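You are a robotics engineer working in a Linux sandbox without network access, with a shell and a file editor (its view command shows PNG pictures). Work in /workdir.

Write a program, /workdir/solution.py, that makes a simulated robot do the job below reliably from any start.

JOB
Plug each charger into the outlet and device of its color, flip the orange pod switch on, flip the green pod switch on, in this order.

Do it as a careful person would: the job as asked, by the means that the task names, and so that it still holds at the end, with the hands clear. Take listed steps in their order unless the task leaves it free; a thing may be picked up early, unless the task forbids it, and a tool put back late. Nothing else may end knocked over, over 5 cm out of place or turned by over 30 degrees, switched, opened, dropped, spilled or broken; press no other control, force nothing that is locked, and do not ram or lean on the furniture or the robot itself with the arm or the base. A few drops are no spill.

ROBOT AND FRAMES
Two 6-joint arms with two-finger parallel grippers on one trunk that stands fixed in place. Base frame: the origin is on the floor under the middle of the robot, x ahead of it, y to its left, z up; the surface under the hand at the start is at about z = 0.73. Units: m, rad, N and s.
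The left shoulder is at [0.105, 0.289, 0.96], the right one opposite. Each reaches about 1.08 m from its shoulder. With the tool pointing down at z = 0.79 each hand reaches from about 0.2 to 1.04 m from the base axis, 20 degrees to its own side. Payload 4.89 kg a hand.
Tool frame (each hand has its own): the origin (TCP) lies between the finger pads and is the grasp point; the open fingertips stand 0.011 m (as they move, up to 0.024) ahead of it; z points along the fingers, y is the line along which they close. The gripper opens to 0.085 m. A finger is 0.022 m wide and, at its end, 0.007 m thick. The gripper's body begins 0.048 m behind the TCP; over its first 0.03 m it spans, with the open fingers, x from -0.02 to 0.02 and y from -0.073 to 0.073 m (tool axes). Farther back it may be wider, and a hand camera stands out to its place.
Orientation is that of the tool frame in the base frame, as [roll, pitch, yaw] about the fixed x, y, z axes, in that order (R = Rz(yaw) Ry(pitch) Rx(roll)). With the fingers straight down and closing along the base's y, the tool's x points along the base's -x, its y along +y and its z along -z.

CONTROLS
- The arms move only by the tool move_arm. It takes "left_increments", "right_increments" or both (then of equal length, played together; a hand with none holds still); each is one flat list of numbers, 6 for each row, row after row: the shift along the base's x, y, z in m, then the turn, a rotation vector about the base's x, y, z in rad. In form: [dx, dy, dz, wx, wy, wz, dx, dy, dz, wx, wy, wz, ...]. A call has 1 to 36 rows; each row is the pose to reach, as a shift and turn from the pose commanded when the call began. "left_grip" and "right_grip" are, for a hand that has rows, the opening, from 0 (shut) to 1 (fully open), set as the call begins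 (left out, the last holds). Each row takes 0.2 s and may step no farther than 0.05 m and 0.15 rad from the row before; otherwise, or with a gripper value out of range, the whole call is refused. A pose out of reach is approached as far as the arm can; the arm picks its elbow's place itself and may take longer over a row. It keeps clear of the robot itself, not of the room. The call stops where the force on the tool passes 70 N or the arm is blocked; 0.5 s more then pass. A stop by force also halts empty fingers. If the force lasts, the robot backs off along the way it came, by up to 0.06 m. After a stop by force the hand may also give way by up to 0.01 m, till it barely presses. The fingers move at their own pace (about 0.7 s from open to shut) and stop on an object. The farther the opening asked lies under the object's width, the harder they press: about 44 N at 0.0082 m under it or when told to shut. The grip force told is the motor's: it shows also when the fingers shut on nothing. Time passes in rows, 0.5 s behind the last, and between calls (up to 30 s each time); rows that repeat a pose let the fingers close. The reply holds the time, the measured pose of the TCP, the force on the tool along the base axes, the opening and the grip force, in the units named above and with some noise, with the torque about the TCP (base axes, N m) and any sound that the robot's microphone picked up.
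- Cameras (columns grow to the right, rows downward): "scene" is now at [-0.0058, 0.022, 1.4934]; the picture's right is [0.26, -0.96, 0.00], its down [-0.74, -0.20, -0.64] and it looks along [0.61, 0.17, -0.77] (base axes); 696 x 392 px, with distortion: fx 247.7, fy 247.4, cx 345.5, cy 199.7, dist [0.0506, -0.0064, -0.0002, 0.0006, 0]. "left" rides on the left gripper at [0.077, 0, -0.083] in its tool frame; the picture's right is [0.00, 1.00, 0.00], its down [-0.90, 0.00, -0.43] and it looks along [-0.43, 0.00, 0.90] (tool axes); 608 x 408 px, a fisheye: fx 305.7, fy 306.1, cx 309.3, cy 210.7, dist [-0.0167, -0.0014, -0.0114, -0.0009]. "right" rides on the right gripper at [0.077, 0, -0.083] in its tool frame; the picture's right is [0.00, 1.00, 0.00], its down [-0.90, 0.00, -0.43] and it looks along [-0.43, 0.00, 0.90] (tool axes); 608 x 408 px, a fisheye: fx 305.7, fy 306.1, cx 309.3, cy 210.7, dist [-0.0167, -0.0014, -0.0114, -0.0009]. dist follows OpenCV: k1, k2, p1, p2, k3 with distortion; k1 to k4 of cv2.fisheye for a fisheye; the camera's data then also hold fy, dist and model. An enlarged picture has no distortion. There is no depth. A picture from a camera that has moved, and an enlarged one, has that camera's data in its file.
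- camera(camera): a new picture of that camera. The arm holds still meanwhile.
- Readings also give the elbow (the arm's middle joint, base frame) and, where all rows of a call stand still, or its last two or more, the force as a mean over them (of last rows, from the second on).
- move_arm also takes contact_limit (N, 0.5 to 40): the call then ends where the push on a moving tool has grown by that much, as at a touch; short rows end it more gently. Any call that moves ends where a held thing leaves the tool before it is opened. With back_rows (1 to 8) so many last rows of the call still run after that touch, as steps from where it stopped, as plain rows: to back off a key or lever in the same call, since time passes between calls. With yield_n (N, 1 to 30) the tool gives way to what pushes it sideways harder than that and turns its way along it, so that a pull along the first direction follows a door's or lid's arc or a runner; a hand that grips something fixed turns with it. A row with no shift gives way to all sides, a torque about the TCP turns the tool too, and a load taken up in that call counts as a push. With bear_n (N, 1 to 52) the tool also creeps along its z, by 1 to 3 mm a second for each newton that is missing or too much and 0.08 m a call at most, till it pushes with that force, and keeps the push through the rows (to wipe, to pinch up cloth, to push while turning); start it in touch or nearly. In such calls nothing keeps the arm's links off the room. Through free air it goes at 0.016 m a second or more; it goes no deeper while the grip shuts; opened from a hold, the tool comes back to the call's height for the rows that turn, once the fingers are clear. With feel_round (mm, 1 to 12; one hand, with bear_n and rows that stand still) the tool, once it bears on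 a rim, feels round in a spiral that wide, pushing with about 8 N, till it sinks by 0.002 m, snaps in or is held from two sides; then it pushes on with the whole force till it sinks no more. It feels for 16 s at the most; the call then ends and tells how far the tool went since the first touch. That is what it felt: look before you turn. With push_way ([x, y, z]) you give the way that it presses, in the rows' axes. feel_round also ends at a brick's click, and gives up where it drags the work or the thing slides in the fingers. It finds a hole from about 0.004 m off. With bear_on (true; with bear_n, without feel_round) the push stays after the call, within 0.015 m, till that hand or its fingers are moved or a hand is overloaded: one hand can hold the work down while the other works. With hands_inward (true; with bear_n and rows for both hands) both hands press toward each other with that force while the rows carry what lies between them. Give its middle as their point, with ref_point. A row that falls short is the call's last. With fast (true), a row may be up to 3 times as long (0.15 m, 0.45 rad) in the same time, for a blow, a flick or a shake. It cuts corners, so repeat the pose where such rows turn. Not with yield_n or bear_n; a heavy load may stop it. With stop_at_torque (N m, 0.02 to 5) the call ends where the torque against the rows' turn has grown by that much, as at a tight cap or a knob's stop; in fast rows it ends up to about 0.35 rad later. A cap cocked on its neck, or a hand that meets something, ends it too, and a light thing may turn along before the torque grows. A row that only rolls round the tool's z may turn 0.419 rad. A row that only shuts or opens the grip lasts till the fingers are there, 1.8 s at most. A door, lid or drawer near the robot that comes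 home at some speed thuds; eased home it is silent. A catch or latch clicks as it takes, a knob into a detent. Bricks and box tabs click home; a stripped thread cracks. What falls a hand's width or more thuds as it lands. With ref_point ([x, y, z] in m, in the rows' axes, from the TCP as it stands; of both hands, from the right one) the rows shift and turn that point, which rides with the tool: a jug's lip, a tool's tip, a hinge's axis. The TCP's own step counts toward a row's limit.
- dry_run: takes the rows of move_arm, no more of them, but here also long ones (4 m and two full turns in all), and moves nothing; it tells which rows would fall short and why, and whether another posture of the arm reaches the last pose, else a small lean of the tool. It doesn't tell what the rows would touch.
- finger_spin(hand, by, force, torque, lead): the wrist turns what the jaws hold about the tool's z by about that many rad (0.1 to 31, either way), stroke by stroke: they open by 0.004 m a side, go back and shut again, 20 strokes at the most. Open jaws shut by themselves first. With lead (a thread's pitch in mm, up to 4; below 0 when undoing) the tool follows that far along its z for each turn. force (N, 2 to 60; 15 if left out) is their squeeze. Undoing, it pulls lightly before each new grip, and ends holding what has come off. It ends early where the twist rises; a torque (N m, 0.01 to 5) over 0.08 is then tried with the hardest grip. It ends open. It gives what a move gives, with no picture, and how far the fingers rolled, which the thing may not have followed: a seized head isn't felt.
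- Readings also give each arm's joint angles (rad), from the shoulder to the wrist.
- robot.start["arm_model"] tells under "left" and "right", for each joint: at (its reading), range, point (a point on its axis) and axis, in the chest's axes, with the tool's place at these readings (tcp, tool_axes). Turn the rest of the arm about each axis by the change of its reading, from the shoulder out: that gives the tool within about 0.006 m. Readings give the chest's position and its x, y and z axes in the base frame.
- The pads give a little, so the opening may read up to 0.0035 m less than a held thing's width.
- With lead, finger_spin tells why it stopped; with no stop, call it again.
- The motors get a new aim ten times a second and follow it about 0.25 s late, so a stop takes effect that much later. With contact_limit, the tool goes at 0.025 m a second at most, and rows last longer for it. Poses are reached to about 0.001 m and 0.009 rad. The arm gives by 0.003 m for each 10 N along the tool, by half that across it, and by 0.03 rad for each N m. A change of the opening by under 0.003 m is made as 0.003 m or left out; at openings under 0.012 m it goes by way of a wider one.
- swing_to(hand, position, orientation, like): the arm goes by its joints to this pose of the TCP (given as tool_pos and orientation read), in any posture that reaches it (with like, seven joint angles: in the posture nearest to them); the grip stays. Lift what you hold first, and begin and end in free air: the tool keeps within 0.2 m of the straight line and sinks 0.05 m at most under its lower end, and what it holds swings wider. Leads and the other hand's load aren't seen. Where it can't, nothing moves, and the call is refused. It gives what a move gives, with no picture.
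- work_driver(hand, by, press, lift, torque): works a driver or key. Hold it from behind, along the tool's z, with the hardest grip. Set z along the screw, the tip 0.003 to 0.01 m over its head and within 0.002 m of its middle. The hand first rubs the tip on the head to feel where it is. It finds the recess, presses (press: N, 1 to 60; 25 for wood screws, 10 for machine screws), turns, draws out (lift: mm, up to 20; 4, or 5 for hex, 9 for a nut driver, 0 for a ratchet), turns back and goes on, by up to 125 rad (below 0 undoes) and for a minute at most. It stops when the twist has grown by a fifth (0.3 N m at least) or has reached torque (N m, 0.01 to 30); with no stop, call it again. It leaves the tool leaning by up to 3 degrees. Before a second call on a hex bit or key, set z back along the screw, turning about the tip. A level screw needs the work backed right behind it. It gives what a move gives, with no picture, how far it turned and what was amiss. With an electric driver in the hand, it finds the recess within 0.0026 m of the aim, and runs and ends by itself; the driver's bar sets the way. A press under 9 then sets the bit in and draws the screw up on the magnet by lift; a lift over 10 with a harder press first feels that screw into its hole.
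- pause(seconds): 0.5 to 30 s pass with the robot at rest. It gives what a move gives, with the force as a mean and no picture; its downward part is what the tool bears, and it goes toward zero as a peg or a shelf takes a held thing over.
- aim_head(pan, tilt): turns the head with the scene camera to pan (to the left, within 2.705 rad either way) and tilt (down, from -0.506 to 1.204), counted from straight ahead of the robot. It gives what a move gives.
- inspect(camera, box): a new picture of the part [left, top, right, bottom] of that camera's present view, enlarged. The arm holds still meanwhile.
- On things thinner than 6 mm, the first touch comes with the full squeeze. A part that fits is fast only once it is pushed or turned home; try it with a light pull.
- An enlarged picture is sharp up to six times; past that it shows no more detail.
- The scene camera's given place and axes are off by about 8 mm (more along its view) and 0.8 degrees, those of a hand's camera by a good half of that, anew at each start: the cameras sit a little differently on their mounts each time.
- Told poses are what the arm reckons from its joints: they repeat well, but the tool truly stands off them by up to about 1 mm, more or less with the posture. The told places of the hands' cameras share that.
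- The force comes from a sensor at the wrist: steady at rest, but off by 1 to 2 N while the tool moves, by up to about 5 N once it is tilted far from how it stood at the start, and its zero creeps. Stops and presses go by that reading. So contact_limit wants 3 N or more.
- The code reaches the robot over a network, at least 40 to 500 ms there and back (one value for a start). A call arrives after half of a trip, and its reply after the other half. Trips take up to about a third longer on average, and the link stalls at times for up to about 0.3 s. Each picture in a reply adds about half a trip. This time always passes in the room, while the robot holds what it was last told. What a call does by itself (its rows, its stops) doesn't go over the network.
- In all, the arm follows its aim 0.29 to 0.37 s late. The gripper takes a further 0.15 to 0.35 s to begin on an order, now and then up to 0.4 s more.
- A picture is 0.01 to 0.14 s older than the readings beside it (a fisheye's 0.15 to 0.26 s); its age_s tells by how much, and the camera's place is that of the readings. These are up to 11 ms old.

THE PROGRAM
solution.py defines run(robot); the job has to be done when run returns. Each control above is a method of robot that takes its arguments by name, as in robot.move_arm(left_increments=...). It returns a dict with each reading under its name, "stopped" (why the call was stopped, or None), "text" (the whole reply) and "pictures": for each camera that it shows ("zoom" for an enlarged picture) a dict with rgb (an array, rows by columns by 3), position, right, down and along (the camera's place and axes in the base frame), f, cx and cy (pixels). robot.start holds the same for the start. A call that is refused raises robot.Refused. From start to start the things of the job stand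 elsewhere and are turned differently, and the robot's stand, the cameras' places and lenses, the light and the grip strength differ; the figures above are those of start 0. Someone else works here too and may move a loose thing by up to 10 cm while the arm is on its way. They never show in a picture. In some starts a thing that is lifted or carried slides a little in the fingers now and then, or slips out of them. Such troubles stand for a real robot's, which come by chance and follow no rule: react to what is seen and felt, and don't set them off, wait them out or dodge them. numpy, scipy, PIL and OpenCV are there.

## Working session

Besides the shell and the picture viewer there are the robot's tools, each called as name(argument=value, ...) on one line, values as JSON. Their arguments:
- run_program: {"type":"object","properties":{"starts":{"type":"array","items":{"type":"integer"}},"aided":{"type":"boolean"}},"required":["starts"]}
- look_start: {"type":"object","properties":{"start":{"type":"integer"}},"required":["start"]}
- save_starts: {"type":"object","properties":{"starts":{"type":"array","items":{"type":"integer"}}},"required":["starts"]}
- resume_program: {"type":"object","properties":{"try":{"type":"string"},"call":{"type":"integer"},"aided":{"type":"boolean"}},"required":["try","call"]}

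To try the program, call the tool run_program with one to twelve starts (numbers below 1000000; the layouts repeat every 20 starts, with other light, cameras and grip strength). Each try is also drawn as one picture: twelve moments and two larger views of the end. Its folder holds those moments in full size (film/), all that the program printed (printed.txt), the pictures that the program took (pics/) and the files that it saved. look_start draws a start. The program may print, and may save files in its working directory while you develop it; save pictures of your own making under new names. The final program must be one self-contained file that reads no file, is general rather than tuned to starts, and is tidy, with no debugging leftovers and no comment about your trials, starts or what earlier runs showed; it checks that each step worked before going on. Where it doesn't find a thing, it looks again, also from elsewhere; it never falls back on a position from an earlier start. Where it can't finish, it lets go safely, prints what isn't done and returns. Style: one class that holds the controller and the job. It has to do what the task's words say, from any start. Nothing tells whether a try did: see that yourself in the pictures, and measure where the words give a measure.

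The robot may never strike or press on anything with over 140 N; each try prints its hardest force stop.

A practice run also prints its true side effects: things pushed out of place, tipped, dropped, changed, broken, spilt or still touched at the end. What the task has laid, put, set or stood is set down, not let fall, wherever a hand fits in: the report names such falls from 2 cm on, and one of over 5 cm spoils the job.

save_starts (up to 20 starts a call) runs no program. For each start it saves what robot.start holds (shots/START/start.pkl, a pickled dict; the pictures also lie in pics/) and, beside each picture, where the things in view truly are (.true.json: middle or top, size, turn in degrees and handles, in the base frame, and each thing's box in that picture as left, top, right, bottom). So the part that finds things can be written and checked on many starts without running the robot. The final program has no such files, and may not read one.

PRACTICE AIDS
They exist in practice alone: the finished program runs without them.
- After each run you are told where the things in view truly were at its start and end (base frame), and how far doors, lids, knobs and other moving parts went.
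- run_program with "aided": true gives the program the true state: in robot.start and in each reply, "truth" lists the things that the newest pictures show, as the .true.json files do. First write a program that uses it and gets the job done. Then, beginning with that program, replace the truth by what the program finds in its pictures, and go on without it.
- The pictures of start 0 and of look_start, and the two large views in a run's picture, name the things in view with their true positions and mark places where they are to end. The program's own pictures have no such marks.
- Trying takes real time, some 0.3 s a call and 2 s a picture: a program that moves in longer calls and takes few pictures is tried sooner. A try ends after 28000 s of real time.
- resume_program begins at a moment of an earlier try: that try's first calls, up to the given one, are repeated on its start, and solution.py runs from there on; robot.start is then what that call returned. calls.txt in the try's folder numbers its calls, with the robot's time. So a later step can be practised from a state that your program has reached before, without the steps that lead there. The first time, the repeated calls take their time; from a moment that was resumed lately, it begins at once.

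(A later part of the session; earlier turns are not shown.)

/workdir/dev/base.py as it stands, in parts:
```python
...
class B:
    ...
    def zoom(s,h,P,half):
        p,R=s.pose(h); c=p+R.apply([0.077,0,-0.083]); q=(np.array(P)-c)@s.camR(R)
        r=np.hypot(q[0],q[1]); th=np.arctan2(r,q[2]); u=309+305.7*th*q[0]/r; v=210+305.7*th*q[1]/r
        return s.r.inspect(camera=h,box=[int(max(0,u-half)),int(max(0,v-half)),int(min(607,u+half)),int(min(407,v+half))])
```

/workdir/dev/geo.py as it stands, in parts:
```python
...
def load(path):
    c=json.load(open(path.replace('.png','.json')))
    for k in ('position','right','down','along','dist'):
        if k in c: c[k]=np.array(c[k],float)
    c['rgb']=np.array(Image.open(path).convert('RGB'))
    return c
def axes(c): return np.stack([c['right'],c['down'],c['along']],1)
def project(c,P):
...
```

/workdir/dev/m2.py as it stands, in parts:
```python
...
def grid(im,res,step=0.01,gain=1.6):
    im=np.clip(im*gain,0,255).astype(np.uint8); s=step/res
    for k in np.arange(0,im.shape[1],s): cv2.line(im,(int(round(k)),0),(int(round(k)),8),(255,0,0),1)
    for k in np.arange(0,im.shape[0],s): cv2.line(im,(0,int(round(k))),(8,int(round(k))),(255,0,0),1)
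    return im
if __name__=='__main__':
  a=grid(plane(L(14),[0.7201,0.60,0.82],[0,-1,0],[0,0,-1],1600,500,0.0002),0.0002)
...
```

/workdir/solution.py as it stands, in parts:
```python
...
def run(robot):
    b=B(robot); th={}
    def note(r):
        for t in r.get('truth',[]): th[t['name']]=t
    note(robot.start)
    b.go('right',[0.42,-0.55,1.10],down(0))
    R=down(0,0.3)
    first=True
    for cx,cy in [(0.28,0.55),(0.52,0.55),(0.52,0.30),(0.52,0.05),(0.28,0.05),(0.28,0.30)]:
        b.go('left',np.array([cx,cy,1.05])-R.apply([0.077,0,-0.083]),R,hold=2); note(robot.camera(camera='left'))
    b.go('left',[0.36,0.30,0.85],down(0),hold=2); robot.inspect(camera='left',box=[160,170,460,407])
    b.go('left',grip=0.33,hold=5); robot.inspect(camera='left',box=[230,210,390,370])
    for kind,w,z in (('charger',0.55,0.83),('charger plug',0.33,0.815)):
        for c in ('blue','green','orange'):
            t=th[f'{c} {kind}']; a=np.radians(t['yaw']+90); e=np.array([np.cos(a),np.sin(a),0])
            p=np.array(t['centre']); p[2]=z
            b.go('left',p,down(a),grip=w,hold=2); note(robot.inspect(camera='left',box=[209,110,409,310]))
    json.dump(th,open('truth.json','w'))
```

View /workdir/v/a.png

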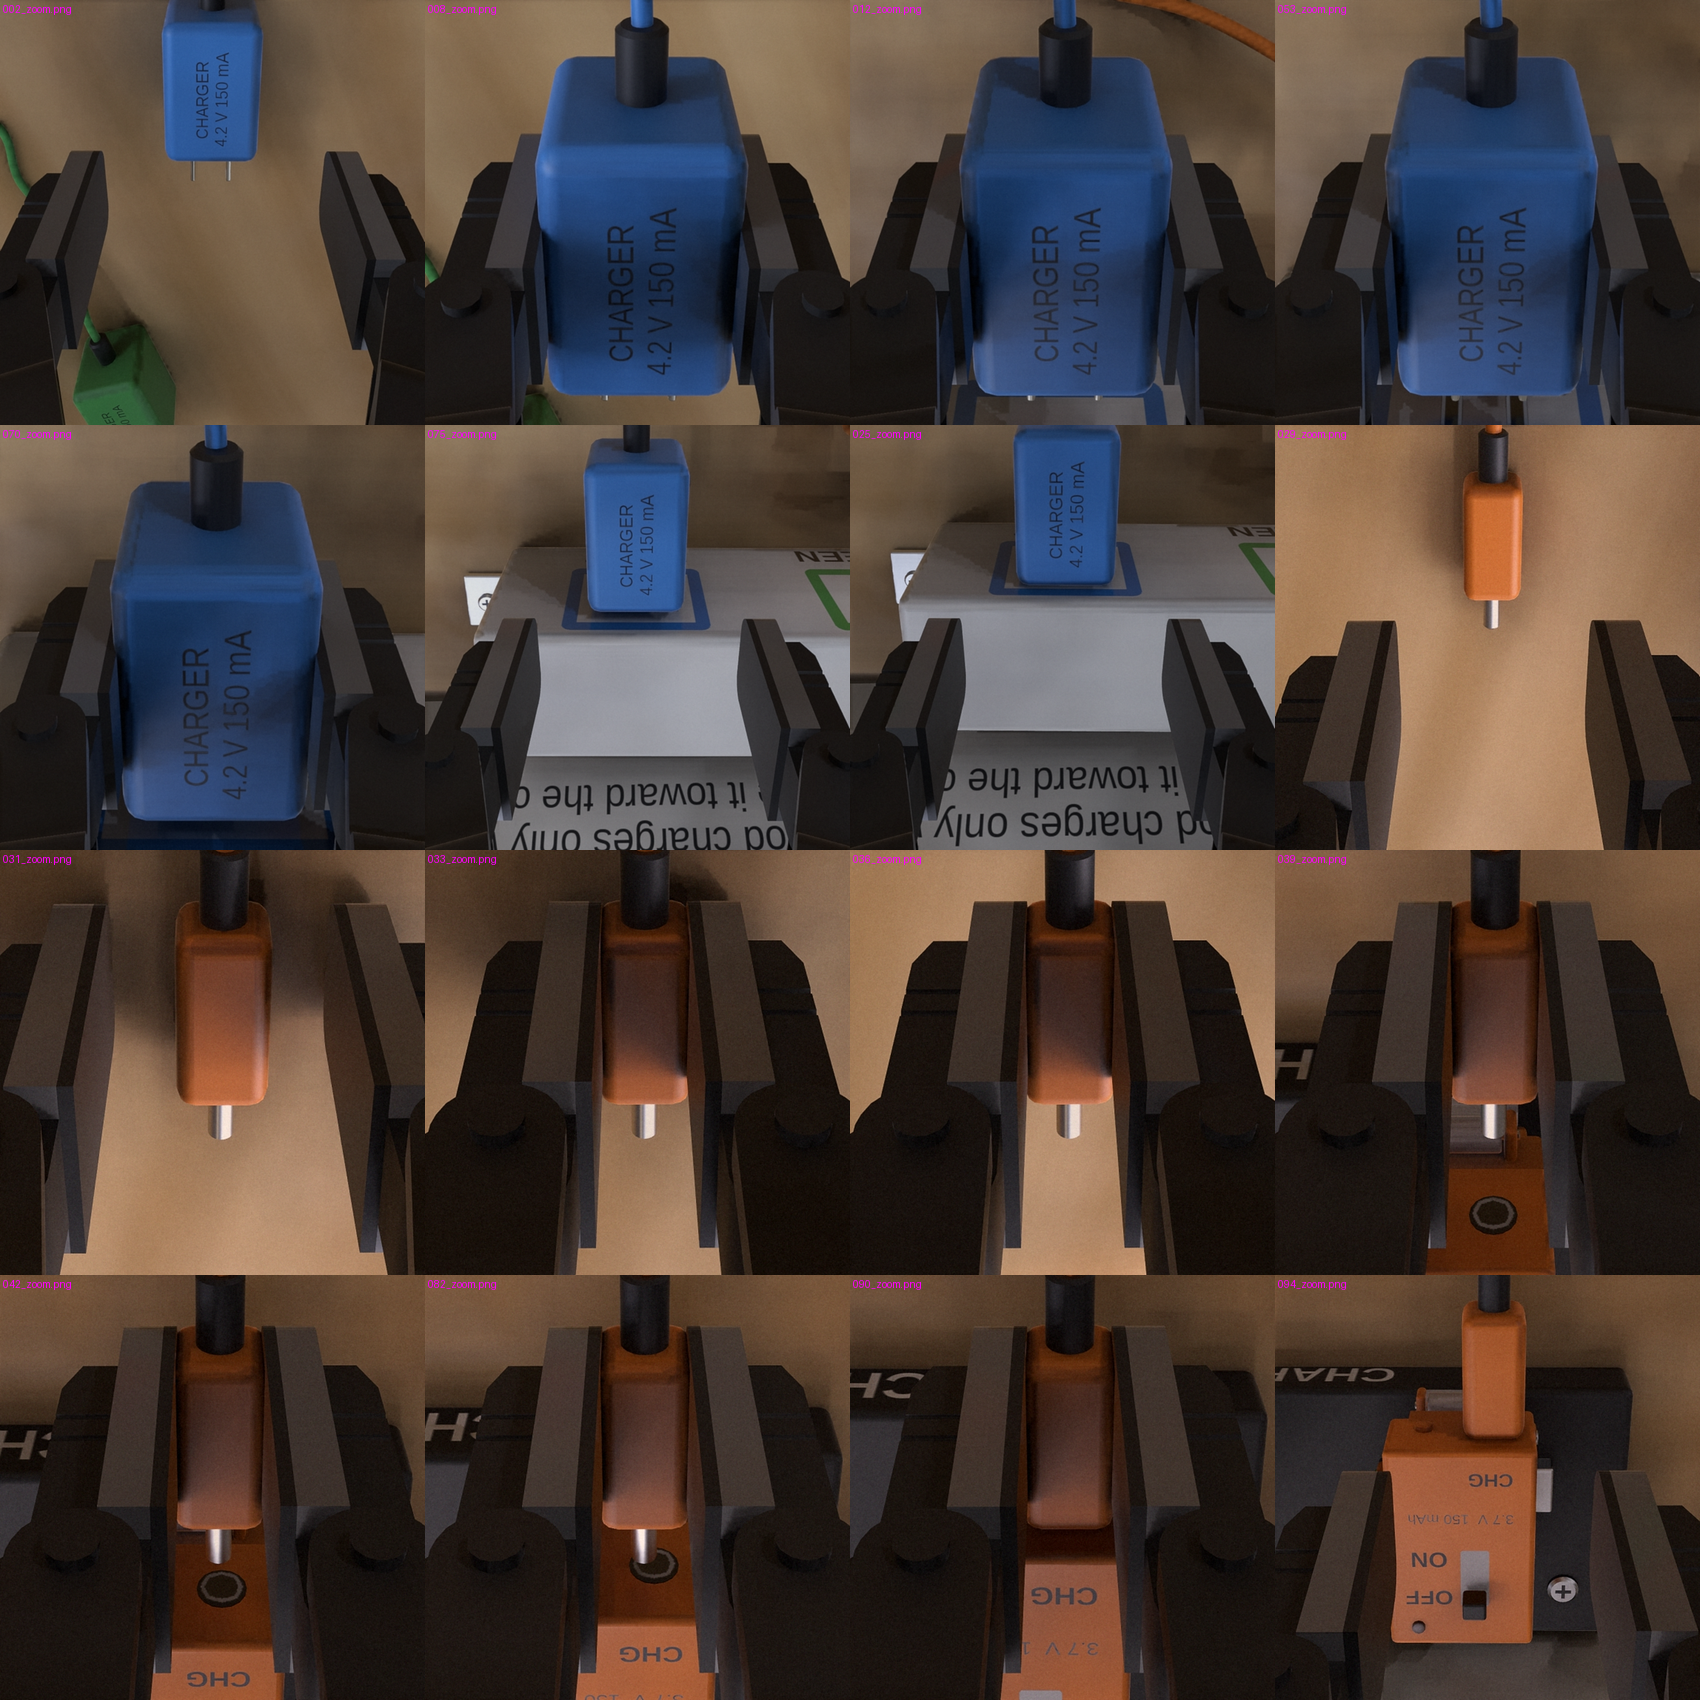

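```bash
cd /workdir; cat > dev/st1.py <<'E'
import sys; sys.path.insert(0,'dev')
from geo import *
import glob, matplotlib; matplotlib.use('Agg'); import matplotlib.pyplot as plt
fig,ax=plt.subplots(1,3,figsize=(18,7))
for s in range(20,30):
    T=json.load(open(f'runs/006_start{s}/truth.json'))
    for f in sorted(glob.glob(f'runs/006_start{s}/pics/*.png'))[3:]:
        c=load(f); im=cv2.GaussianBlur(c['rgb'].astype(np.float32),(0,0),0.7 if 'left' in f else 2)
        L=np.log(im+8); ch=np.stack([L[...,0]-L[...,1],L[...,1]-L[...,2]],-1)
        for col in ('orange','green','blue'):
            for k in (' charger',' charger plug'):
                t=T[col+k]; P=np.array(t['centre']); P[2]=t['foot_top_z'][1]-0.002
                q=(P-c['position'])@axes(c)
                if q[2]<0.8*np.linalg.norm(q) or np.linalg.norm(q)>0.45: continue
                u,v=project(c,P).astype(int)
                if not(5<u<600 and 5<v<(260 if 'left' in f else 420)): continue
                a=np.linspace(0,6.28,40); ring=P+np.stack([np.cos(a),np.sin(a),0*a],1)*0.045; ring[:,2]=0.73
                uv=project(c,ring).astype(int); ok=(uv[:,0]>=0)&(uv[:,0]<608)&(uv[:,1]>=0)&(uv[:,1]<im.shape[0])
                if ok.sum()<15: continue
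                tb=ch[uv[ok,1],uv[ok,0]]; m=np.median(tb,0)
                mk='o' if 'left' in f else 'x'
                ax[0].plot(*ch[v,u],mk,color=col,ms=4); ax[0].plot(*m,mk,color='k',ms=3)
                ax[1].plot(*(ch[v,u]-m),mk,color=col,ms=4); ax[1].plot(*(tb-m).T,'.',color='k',ms=1)
                ax[2].plot(im[v,u,0],im[v,u,2],mk,color=col,ms=4); ax[2].plot(*np.median(im[uv[ok,1],uv[ok,0]],0)[[0,2]],mk,color='k',ms=3)
for a in ax: a.grid()
plt.tight_layout(); plt.savefig('v/a.png',dpi=90)
E
python3 dev/st1.py
python3 - <<'E'
import pickle,numpy as np
from scipy.spatial.transform import Rotation as R
for s in range(0,20,3):
    d=pickle.load(open(f'/workdir/shots/{s}/start.pkl','rb')); c=d['pictures']['left']; M=R.from_euler('xyz',d['left_orientation']).as_matrix()
    print(d['left_orientation'],np.round(M.T@(np.array(c['position'])-d['left_tool_pos']),4),np.round(M.T@c['along'],4),np.round(M.T@c['right'],4),c['f'],c['cx'],c['cy'],c['dist'])
print(d.keys())
E
```

```text
[3.14, 0.0, 3.14] [ 0.0767 -0.0002 -0.0826] [-4.316e-01  1.000e-04  9.021e-01] [-8.e-04  1.e+00 -5.e-04] 305.7 309.3 210.7 [-0.0167 -0.0014 -0.0114 -0.0009]
[-3.142, 0.0, 3.141] [ 0.0769 -0.0003 -0.0823] [-0.4303 -0.0011  0.9028] [1.0e-04 1.0e+00 1.3e-03] 305.7 309.3 210.7 [-0.0167 -0.0014 -0.0114 -0.0009]
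[3.141, 0.0, -3.141] [ 0.077   0.0002 -0.0827] [-4.292e-01 -4.000e-04  9.032e-01] [-1.4e-03  1.0e+00 -2.0e-04] 305.7 309.3 210.7 [-0.0167 -0.0014 -0.0114 -0.0009]
[-3.142, 0.0, 3.14] [ 0.0772 -0.0003 -0.0824] [-4.305e-01  4.000e-04  9.026e-01] [1.4e-03 1.0e+00 2.0e-04] 305.7 309.3 210.7 [-0.0167 -0.0014 -0.0114 -0.0009]
[-3.14, 0.002, 3.138] [ 0.0768  0.0004 -0.0825] [-0.4313  0.0012  0.9023] [ 2.0e-04  1.0e+00 -1.1e-03] 305.7 309.3 210.7 [-0.0167 -0.0014 -0.0114 -0.0009]
[-3.142, -0.002, 3.14] [ 0.0768 -0.0002 -0.0823] [-4.315e-01  2.000e-04  9.021e-01] [-5.e-04  1.e+00 -5.e-04] 305.7 309.3 210.7 [-0.0167 -0.0014 -0.0114 -0.0009]
[3.142, 0.0, 3.141] [ 0.0769  0.0001 -0.0828] [-4.306e-01  1.000e-04  9.025e-01] [1.1e-03 1.0e+00 4.0e-04] 305.7 309.3 210.7 [-0.0167 -0.0014 -0.0114 -0.0009]
dict_keys(['stopped', 'text', 't', 'left_tool_pos', 'left_orientation', 'left_ft_force', 'left_ft_torque', 'left_gripper_width', 'left_grasp_force', 'left_joint angles', 'left_elbow', 'right_tool_pos', 'right_orientation', 'right_ft_force', 'right_ft_torque', 'right_gripper_width', 'right_grasp_force', 'right_joint angles', 'right_elbow', 'chest position', 'chest axes', 'head pan, tilt', 'pictures', 'arm_model'])Traceback (most recent call last):
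  File "/workdir/dev/st1.py", line 3, in <module>
    import glob, matplotlib; matplotlib.use('Agg'); import matplotlib.pyplot as plt
    ^^^^^^^^^^^^^^^^^^^^^^^
ModuleNotFoundError: No module named 'matplotlib'
```

View /workdir/v/a.png

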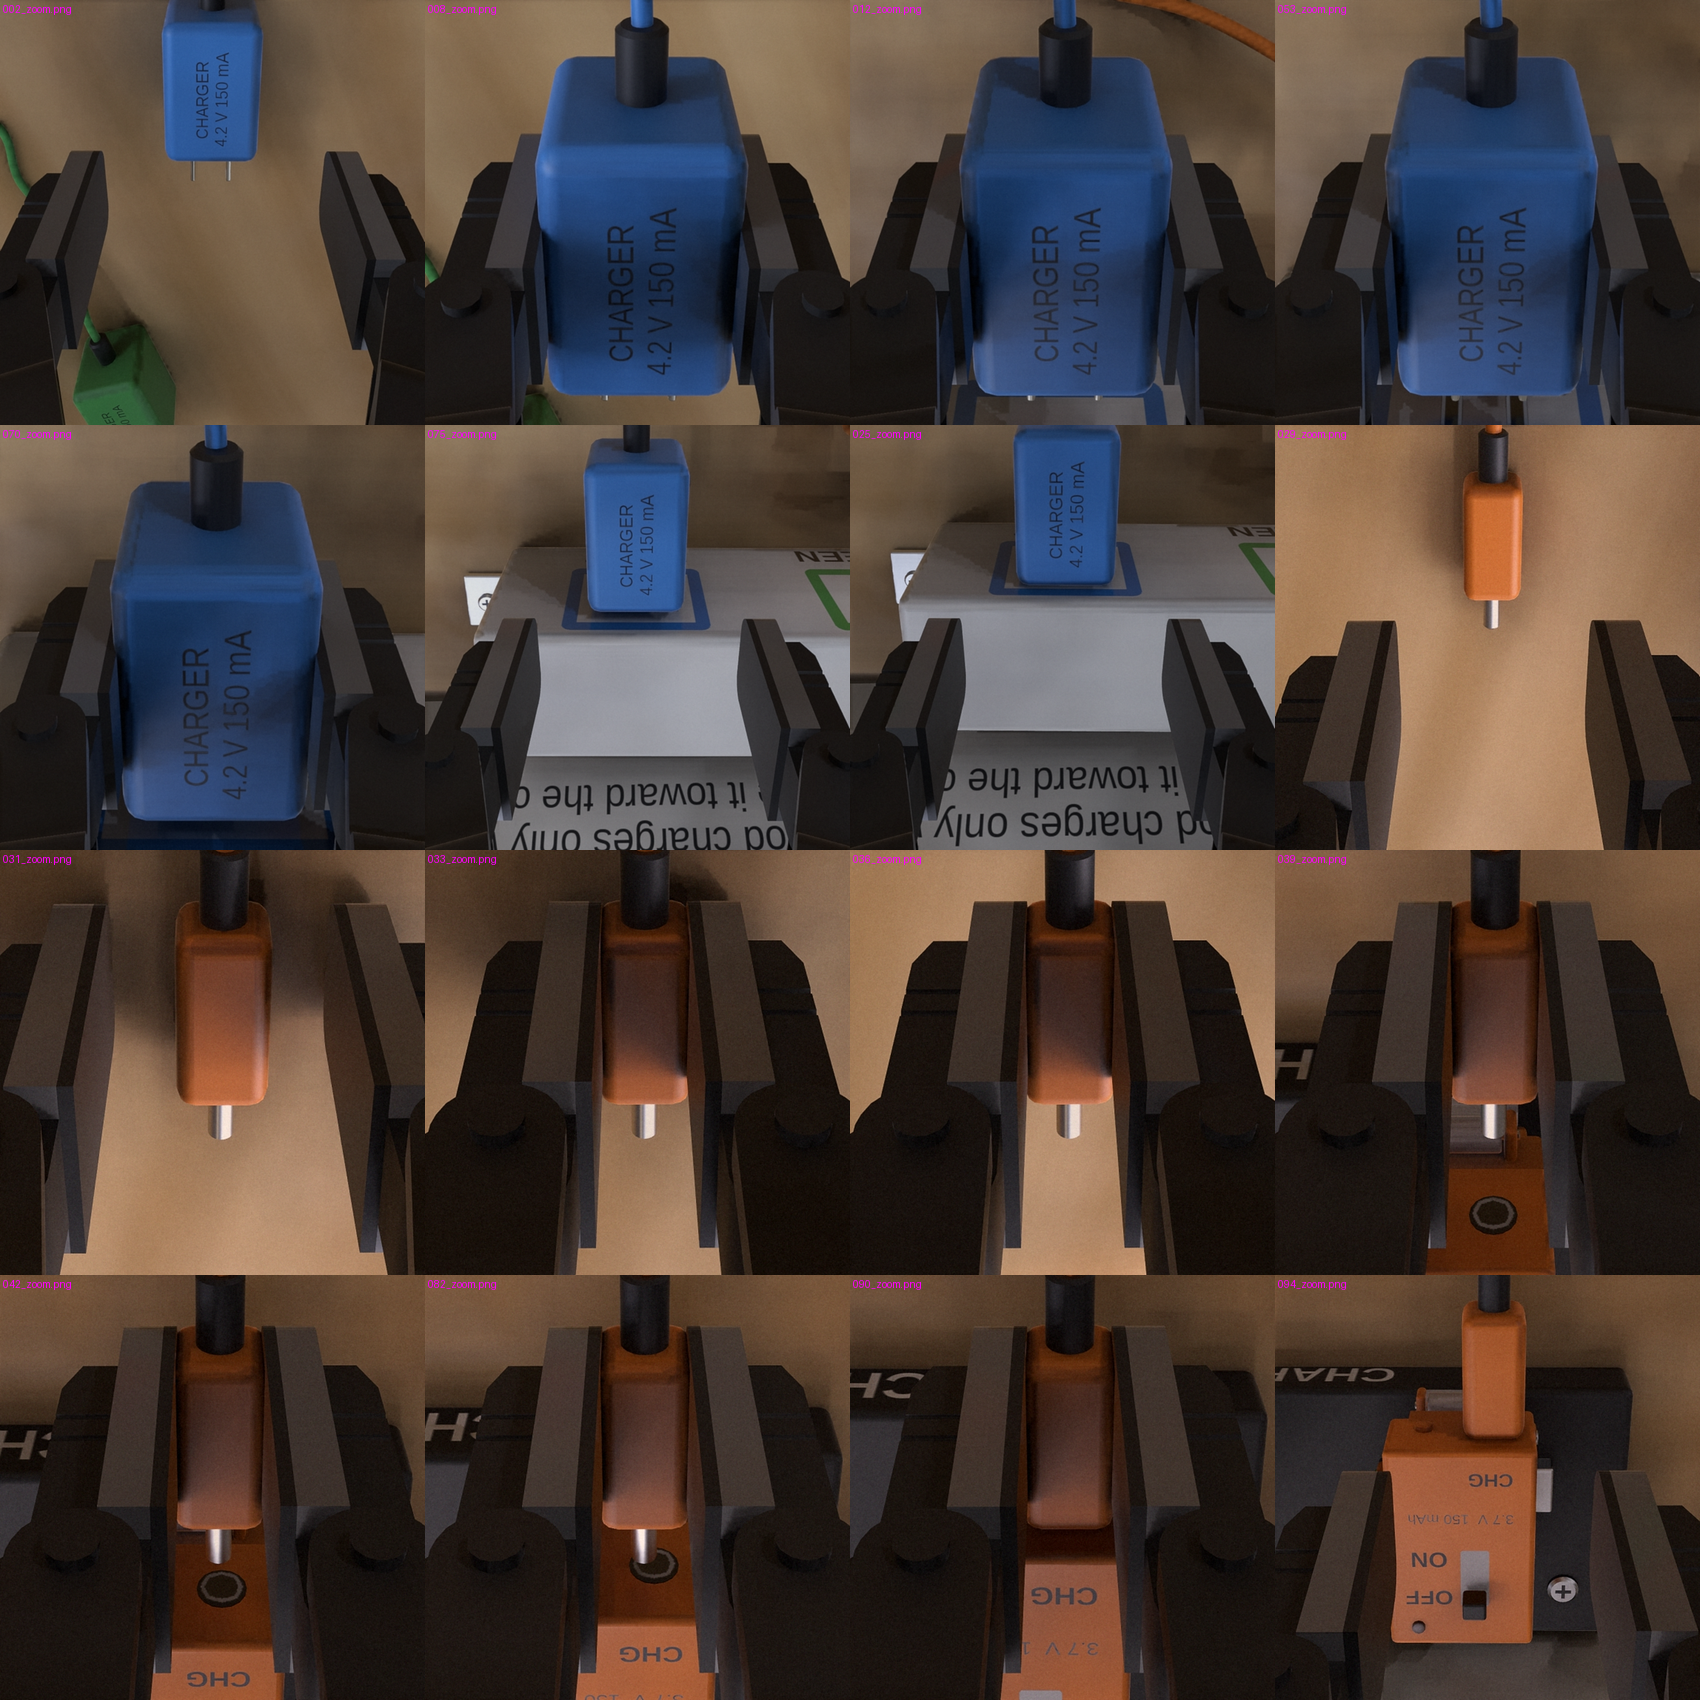

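```bash
cd /workdir; cat > dev/plot.py <<'E'
import numpy as np, cv2
COL={'orange':(0,128,255),'green':(0,160,0),'blue':(255,60,0),'k':(0,0,0),'r':(0,0,255),'m':(255,0,255)}
class Ax:
    def __init__(s,x0,x1,y0,y1,step,n=500):
        s.b=(x0,x1,y0,y1); s.n=n; s.im=np.full((n,n,3),255,np.uint8)
        for x in np.arange(np.ceil(x0/step)*step,x1,step):
            u=s.uv(x,y0)[0]; cv2.line(s.im,(u,0),(u,n),(220,)*3); cv2.putText(s.im,f'{x:.3g}',(u,n-3),0,0.35,(0,0,0))
        for y in np.arange(np.ceil(y0/step)*step,y1,step):
            v=s.uv(x0,y)[1]; cv2.line(s.im,(0,v),(n,v),(220,)*3); cv2.putText(s.im,f'{y:.3g}',(2,v),0,0.35,(0,0,0))
    def uv(s,x,y): x0,x1,y0,y1=s.b; return int((x-x0)/(x1-x0)*s.n),int((y1-y)/(y1-y0)*s.n)
    def pts(s,P,c,r=2,fill=True):
        for x,y in np.atleast_2d(P): cv2.circle(s.im,s.uv(x,y),r,COL[c],-1 if fill else 1)
E
python3 - <<'E'
import re
s=open('/workdir/dev/st1.py').read()
s=s.replace("import glob, matplotlib; matplotlib.use('Agg'); import matplotlib.pyplot as plt","import glob; from plot import *")
s=s.replace("fig,ax=plt.subplots(1,3,figsize=(18,7))","ax=[Ax(-1.2,1.2,-1,1.4,0.2),Ax(-1.4,1,-1.2,1.2,0.2),Ax(0,260,0,260,50)]")
s=s[:s.index("                mk=")]+'''                mk='left' in f
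                ax[0].pts(ch[v,u],col,2,mk); ax[0].pts(m,'k',2,mk)
                ax[1].pts(tb-m,'k',0); ax[1].pts(ch[v,u]-m,col,2,mk)
                ax[2].pts(im[v,u,[0,2]],col,2,mk); ax[2].pts(np.median(im[uv[ok,1],uv[ok,0]],0)[[0,2]],'k',2,mk)
cv2.imwrite('v/a.png',np.hstack([a.im for a in ax]))
'''
open('/workdir/dev/st1.py','w').write(s)
E
rm v/a.png; python3 dev/st1.py; for f in runs/006_start20/pics/019_zoom.json runs/006_start20/pics/021_zoom.json runs/004_start0/pics/007_left.json runs/004_start0/pics/008_zoom.json; do cut -c1-150 $f; echo; done
```

```text
{"position": [0.2833, 0.2994, 0.9321], "right": [-0.0001, 1.0, 0.0027], "down": [0.9035, -0.0011, 0.4286], "along": [0.4286, 0.0025, -0.9035], "f": 46

{"position": [0.2833, 0.2994, 0.9321], "right": [-0.0001, 1.0, 0.0027], "down": [0.9035, -0.0011, 0.4286], "along": [0.4286, 0.0025, -0.9035], "f": 10

{"position": [0.4439, 0.324, 0.8994], "right": [-0.9124, 0.4094, 0.0025], "down": [0.3701, 0.8221, 0.4326], "along": [0.175, 0.3956, -0.9016], "f": 30

{"position": [0.4439, 0.324, 0.8994], "right": [-0.9123, 0.4094, 0.0025], "down": [0.3701, 0.8221, 0.4326], "along": [0.1751, 0.3956, -0.9016], "f": 1
```

View /workdir/v/a.png

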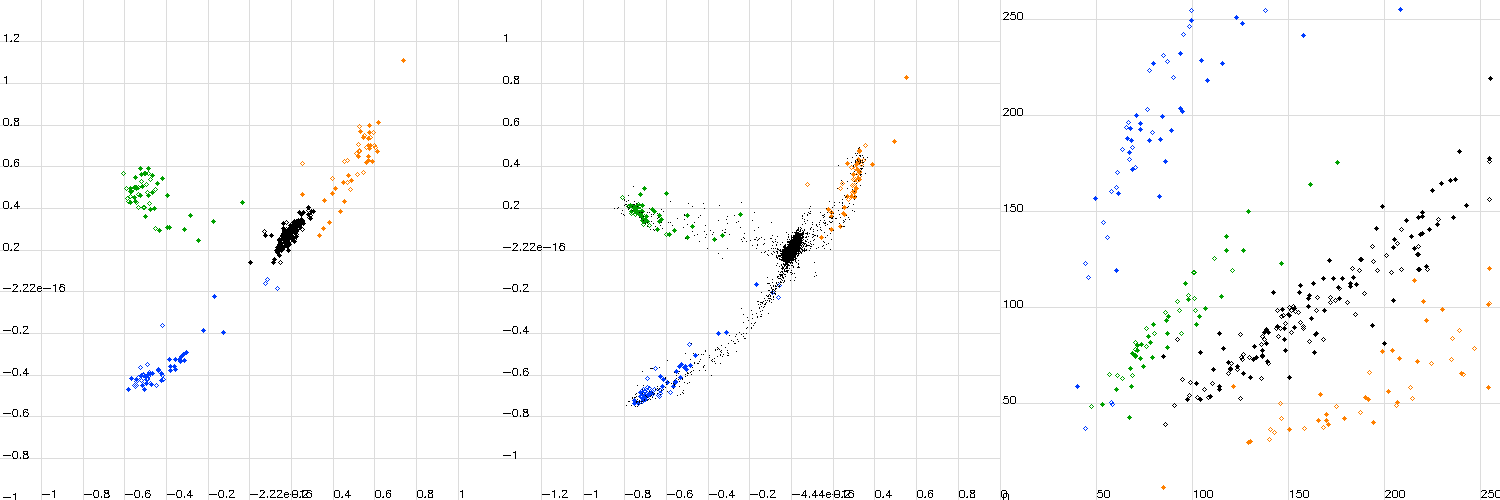

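```bash
cd /workdir; cat > dev/p1.py <<'E'
"""prototype: outline fitter"""
import sys; sys.path.insert(0,'/workdir/dev')
import numpy as np, cv2, json, glob, itertools
from types import SimpleNamespace as NS
from scipy.spatial.transform import Rotation
from geo import load
MOUNT=np.array([0.0769,0,-0.0826]); t=np.radians(25.5)
MAX=np.array([[0,-np.cos(t),-np.sin(t)],[1,0,0],[0,-np.sin(t),np.cos(t)]])
def shot(p,err=np.zeros(6)):
    told=np.stack([p['right'],p['down'],p['along']],1)
    R=Rotation.from_matrix(told@MAX.T).as_matrix(); tcp=np.array(p['position'])-R@MOUNT
    return NS(rgb=p['rgb'],tcp=tcp,tool=R,position=tcp+R@(MOUNT+err[:3]),axes=R@Rotation.from_rotvec(err[3:]).as_matrix()@MAX,
      f=np.array([p['f'],p.get('fy',p['f'])]),centre=np.array([p['cx'],p['cy']]),dist=p.get('dist'))
def project(s,P):
    q=(np.asarray(P)-s.position)@s.axes
    if s.dist is None: return q[...,:2]/np.maximum(q[...,2:],1e-4)*s.f+s.centre
    r=np.linalg.norm(q[...,:2],axis=-1,keepdims=True)+1e-12; a=np.arctan2(r,q[...,2:]); a=np.minimum(a,1.35)
    return q[...,:2]/r*a*np.polyval([*s.dist[::-1],1],a*a)*s.f+s.centre
def pad(w,side,hw=0.011,r=0.0035,L=0.0375,th=0.007,gap=0,k=0.0572):
    tip=0.024-k*(1-np.sqrt(1-((w-0.0115)/(2*k))**2))
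    a=np.linspace(0,np.pi/2,7); xs=np.r_[hw-r+r*np.cos(a),hw]; zs=np.r_[tip-r+r*np.sin(a),tip-L]
    return np.array([[sx*x,side*(w/2+gap+y),z] for x,z in zip(xs,zs) for sx in (-1,1) for y in (0,th)])
def outline(s,P,spacing=7):
    uv=project(s,P); i=cv2.convexHull(uv.astype(np.float32),returnPoints=False)[:,0]; j=np.roll(i,-1)
    d=uv[j]-uv[i]; n=np.linalg.norm(d,axis=1); run=np.r_[0,np.cumsum(n)]
    at=np.arange(spacing/2,run[-1],spacing); k=np.searchsorted(run,at,'right')-1; fr=((at-run[k])/n[k])[:,None]
    return P[i[k]]*(1-fr)+P[j[k]]*fr, np.stack([d[k,1],-d[k,0]],1)/n[k,None]
def sample(im,uv):
    uv=uv.astype(np.float32); return cv2.remap(im,uv[...,0],uv[...,1],cv2.INTER_LINEAR,borderMode=cv2.BORDER_REPLICATE)
def edges(im,uv,nrm,reach):
    st=np.arange(-reach-2,reach+3.); tan=nrm[:,::-1]*[1,-1]
    pr=np.mean([sample(im,uv[:,None]+st[:,None]*nrm[:,None]+k*tan[:,None]) for k in range(-3,4)],0)
    g=-np.gradient(cv2.GaussianBlur(pr,(0,1),max(0.8,reach/12)),axis=1)
    k=np.argmax((g*np.exp(-0.5*(st/reach)**2))[:,2:-2],1)+2; r=np.arange(len(k))
    a,b,c=g[r,k-1],g[r,k],g[r,k+1]
    return st[k]+np.clip((a-c)/np.minimum(2*(a-2*b+c),-1e-9),-1,1),b
E
cat > dev/t_fing.py <<'E'
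from p1 import *
from scipy.optimize import least_squares
def fingers(pics,ws,dims={},vis=None):
    x=np.zeros(6); sig=np.r_[[0.004]*3,[0.006]*3]
    for reach in (60,40,20,10,5,3):
        obs=[]
        for p,w in zip(pics,ws):
            s=shot(p,x); im=-p['rgb'][...,0].astype(np.float32)
            for side in (-1,1):
                P,n=outline(s,pad(w,side,**dims)@s.tool.T+s.tcp); uv=project(s,P); L=(P-s.tcp)@s.tool
                ok=((uv>4)&(uv<603)).all(1)&((n[:,0]*side<-0.3)|(n[:,1]<-0.9))
                o,g=edges(im,uv[ok],n[ok],reach)
                obs.append((p,P[ok],n[ok],uv[ok]+o[:,None]*n[ok],np.clip(g/np.median(g),0,1),L[ok]))
        def res(x): return np.concatenate([((project(shot(p,x),P)-t)*n).sum(1) for p,P,n,t,g,_ in obs])
        G=np.concatenate([o[4] for o in obs])
        for it in range(6):
            r=res(x); J=np.stack([(res(x+1e-5*e)-r)/1e-5 for e in np.eye(6)],1)
            sc=max(reach/(3+it),0.6); W=G/(1+(r/sc)**2)/(3*sc)**2
            x=x-np.linalg.solve(J.T@(W[:,None]*J)+np.diag(sig**-2),J.T@(W*r)+x/sig**2)
    r=res(x)
    if vis:
        ims=[p['rgb'].copy() for p in pics]
        for i,(p,P,n,t,g,_) in enumerate(obs):
            u=project(shot(p,x),P)
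            for a,b,nn in zip(u,t,n):
                e=((b-a)*nn).sum(); cv2.line(ims[i//2],tuple(a.round().astype(int)),tuple((a+10*e*nn).round().astype(int)),(255,0,0))
        cv2.imwrite(vis,np.hstack(ims)[...,::-1])
    return x,r,obs
def data(s):
    z=sorted(glob.glob(f'/workdir/runs/006_start{s}/pics/*zoom.png'))[:2]
    import re
    W=[float(m) for m in re.findall(r' w ([\d.]+)',open(f'/workdir/runs/006_start{s}/printed.txt').read())]
    return [load(f) for f in z],W[7:9]
if __name__=='__main__':
    for s in range(20,30):
        pics,ws=data(s); x,r,_=fingers(pics,ws,vis='/workdir/v/a.png' if s==20 else None)
        print(s,ws,np.round(x[:3]*1e3,1),np.round(np.degrees(x[3:]),2),np.median(abs(r)).round(2),np.mean(abs(r)<1).round(2))
E
cd dev; python3 t_fing.py
```

```text
20 [0.0852, 0.0284] [0.7 0.4 5.3] [-0.2   0.17  0.12] 0.53 0.84
21 [0.0852, 0.0284] [ 3.9 -1.5 -2.1] [-0.2   0.08  0.08] 0.47 0.8
22 [0.0853, 0.028] [0.  1.4 7.4] [ 0.27  0.18 -0.98] 0.41 0.8
23 [0.0853, 0.0281] [-6.4 -5.   5.8] [-0.07  0.11 -0.28] 0.19 0.84
24 [0.0852, 0.0284] [-0.7 -3.  11. ] [-0.12  0.32 -0.18] 0.24 0.85
25 [0.0853, 0.0276] [-1.2 -1.5  1.5] [-0.6   0.15  0.3 ] 0.38 0.77
26 [0.0853, 0.0275] [ 5.8  1.4 -0.5] [ 0.05  0.14 -0.13] 0.43 0.77
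27 [0.085, 0.0285] [ 3.2 -1.2 -5.3] [ 0.04  0.08 -0.04] 0.24 0.65
28 [0.0853, 0.028] [ 1.8 -1.8  1.5] [-0.04  0.37 -0.09] 0.41 0.78
29 [0.0853, 0.0275] [ 0.2 -0.7  2.1] [-0.09  0.05  0.25] 0.35 0.81
```

View /workdir/v/a.png

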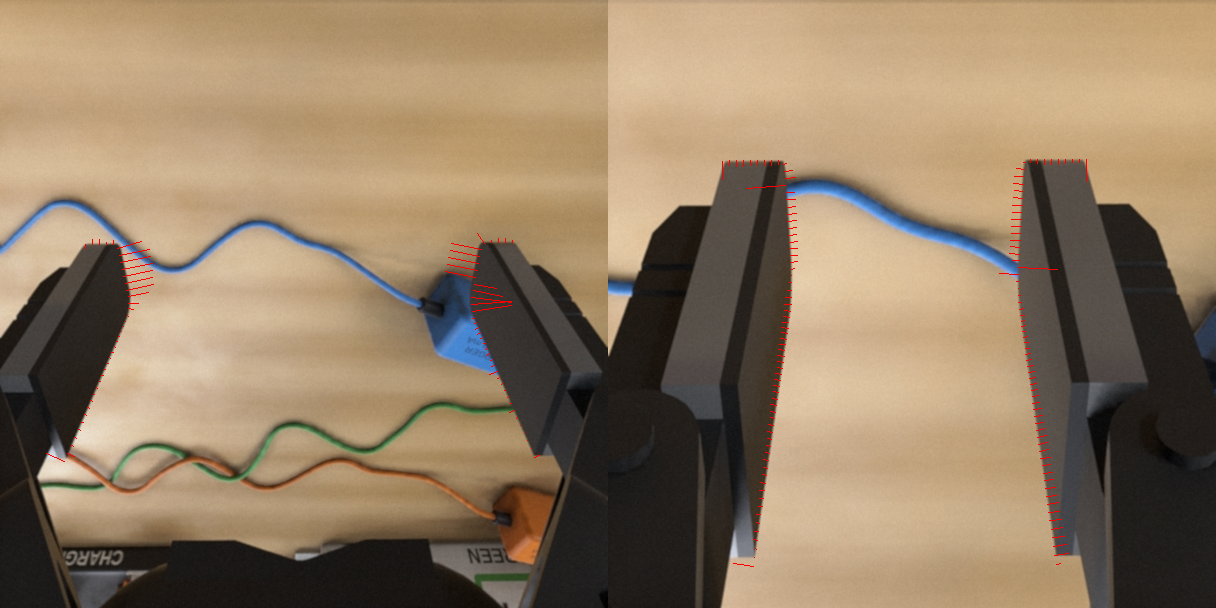

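```bash
cd /workdir; for s in 20 23 26; do grep -o ' w [0-9.]*' runs/006_start$s/printed.txt | tr -d '\n'; echo; done
```

```text
 w 0.0852 w 0.0852 w 0.0852 w 0.0852 w 0.0852 w 0.0852 w 0.0852 w 0.0852 w 0.0284 w 0.0464 w 0.0464 w 0.0464 w 0.0284 w 0.0284 w 0.0284
 w 0.0853 w 0.0853 w 0.0853 w 0.0853 w 0.0853 w 0.0853 w 0.0853 w 0.0853 w 0.0281 w 0.0473 w 0.0473 w 0.0473 w 0.0281 w 0.0281 w 0.0281
 w 0.0853 w 0.0853 w 0.0853 w 0.0853 w 0.0853 w 0.0853 w 0.0853 w 0.0853 w 0.0275 w 0.0468 w 0.0468 w 0.0468 w 0.0275 w 0.0275 w 0.0275
```

```bash
cd /workdir/dev; cat > t_fing2.py <<'E'
from t_fing import *
D={s:data(s) for s in range(20,30)}
names=['hw','r','L','th','gap','k']; d0=np.array([0.011,0.0035,0.0375,0.007,0,0.0572])
def cost(d,show=False):
    c=0
    for s,(pics,ws) in D.items():
        x,r,_=fingers(pics,ws,dict(zip(names,d)),vis='/workdir/v/a.png' if s==23 and show else None)
        if show: print(s,np.round(x[:3]*1e3,1),np.round(np.degrees(x[3:]),2),np.median(abs(r)).round(2),np.mean(abs(r)<1).round(2))
# joint GN with fixed measurements, re-sampled outlines
d=d0.copy()
for outer in range(4):
    S=[]
    for s,(pics,ws) in D.items():
        x,r,obs=fingers(pics,ws,dict(zip(names,d))); S.append((x,obs,ws))
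    def dist(x,obs,ws,d):
        out=[]
        for i,(p,P,n,t,g,_) in enumerate(obs):
            s=shot(p,x); uv=project(s,pad(ws[i//2],(-1,1)[i%2],**dict(zip(names,d)))@s.tool.T+s.tcp)
            h=uv[cv2.convexHull(uv.astype(np.float32),returnPoints=False)[:,0]]; e=np.roll(h,-1,0)-h; nn=np.stack([e[:,1],-e[:,0]],1); nn/=np.linalg.norm(nn,axis=1,keepdims=True)
            out.append(np.max(((t[:,None]-h)*nn).sum(-1),1)*np.sqrt(g))
        return np.concatenate(out)
    def res(v):
        d=v[:6]*1e-3; X=v[6:].reshape(-1,6)*1e-3
        return np.concatenate([dist(x,o,w,d) for x,(_,o,w) in zip(X,S)]+[(X/np.r_[[0.004]*3,[0.006]*3]).ravel(),(d-d0)/0.003])
    v=least_squares(res,np.r_[d,np.ravel([s[0] for s in S])]*1e3,loss='soft_l1',f_scale=0.3,max_nfev=12,diff_step=None).x
    d=v[:6]*1e-3; print(dict(zip(names,np.round(v[:6],2))),v[6:].reshape(-1,6).mean(0).round(2))
cost(d,True)
E
time python3 t_fing2.py
```

```text
{'hw': np.float64(10.97), 'r': np.float64(4.96), 'L': np.float64(38.29), 'th': np.float64(6.7), 'gap': np.float64(0.04), 'k': np.float64(57.42)} [ 0.81 -1.24  1.71 -2.07  2.71 -2.19]
{'hw': np.float64(10.96), 'r': np.float64(4.95), 'L': np.float64(38.04), 'th': np.float64(6.52), 'gap': np.float64(0.04), 'k': np.float64(57.49)} [ 0.71 -1.36  1.64 -2.59  3.51 -3.04]
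{'hw': np.float64(10.95), 'r': np.float64(4.94), 'L': np.float64(38.0), 'th': np.float64(6.46), 'gap': np.float64(0.04), 'k': np.float64(57.47)} [ 0.74 -1.36  1.66 -2.58  3.28 -3.05]
{'hw': np.float64(10.96), 'r': np.float64(4.95), 'L': np.float64(37.88), 'th': np.float64(6.48), 'gap': np.float64(0.04), 'k': np.float64(57.48)} [ 0.73 -1.35  1.67 -2.53  3.27 -3.01]
20 [0.9 0.2 4.3] [-0.27  0.08  0.08] 0.21 0.95
21 [ 4.1 -1.6 -3. ] [-0.23 -0.05  0.04] 0.21 0.96
22 [0.3 1.1 6.7] [ 0.23  0.04 -1.11] 0.15 0.97
23 [-6.2 -5.1  5.5] [-0.06  0.13 -0.32] 0.23 0.96
24 [-0.4 -3.1 10.2] [-0.14  0.16 -0.21] 0.06 1.0
25 [-0.9 -1.7  0.8] [-0.67 -0.02  0.25] 0.15 0.97
26 [ 5.9  1.2 -1.5] [ 0.02  0.08 -0.2 ] 0.24 0.9
27 [ 3.  -1.  -6.2] [ 0.13  0.1  -0.02] 0.83 0.74
28 [ 2.1 -1.7  0.7] [-0.03  0.19 -0.07] 0.32 0.82
29 [ 0.5 -0.5  1.1] [-0.08 -0.05  0.33] 0.13 0.95
real	0m19.292s
user	0m22.587s
sys	0m0.092s
```

```bash
cd /workdir/dev; cat > t_col.py <<'E'
from p1 import *
def chroma(rgb):
    L=np.log(cv2.GaussianBlur(rgb.astype(np.float32),(0,0),0.8)+8); return L[...,0]-L[...,1],L[...,1]-L[...,2]
def cast(pics):
    v=[]
    for p in pics:
        a,b=chroma(p['rgb']); m=(p['rgb'][...,0]>70)&(p['rgb'][...,0]<245)&(a+b>0.2)&(a>0.05); m[200:]=0; v.append(np.c_[a[m],b[m]])
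    return np.median(np.concatenate(v),0)-[0.2,0.28]
def tints(rgb,c):
    a,b=chroma(rgb); a=a-c[0]; b=b-c[1]
    o=(a+b)/1.23-np.maximum(abs(a-0.7*b)-0.3,0)
    small=cv2.resize(np.clip(o*255,40,120).astype(np.uint8),None,fx=1/8,fy=1/8,interpolation=cv2.INTER_AREA)
    bg=cv2.resize(cv2.medianBlur(small,11),o.shape[::-1]).astype(np.float32)/255
    return {'orange':(o-bg)/0.5,'green':np.minimum(-a,b)/0.4,'blue':np.minimum(-b,-a-b)/0.35}
if __name__=='__main__':
    rows=[]
    for s in (27,22,24):
        F=sorted(glob.glob(f'/workdir/runs/006_start{s}/pics/*left.png'))[1:]; Z=sorted(glob.glob(f'/workdir/runs/006_start{s}/pics/*zoom.png'))
        c=cast([load(f) for f in F]); print(s,c); r=[]
        for f in (F[3],F[1],Z[4],Z[7]):
            t=tints(load(f)['rgb'],c); im=np.clip(np.stack([t['blue'],t['green'],t['orange']],-1)*255,0,255).astype(np.uint8)
            r.append(im if im.shape[0]==408 else cv2.resize(im,(408,408))[:,60:350])
        rows.append(np.hstack(r))
    cv2.imwrite('/workdir/v/a.png',np.vstack(rows))
E
python3 t_col.py
```

```text
27 [0.07096128 0.09316656]
22 [-0.03883858 -0.01158288]
24 [-0.03608818 -0.05746153]
```

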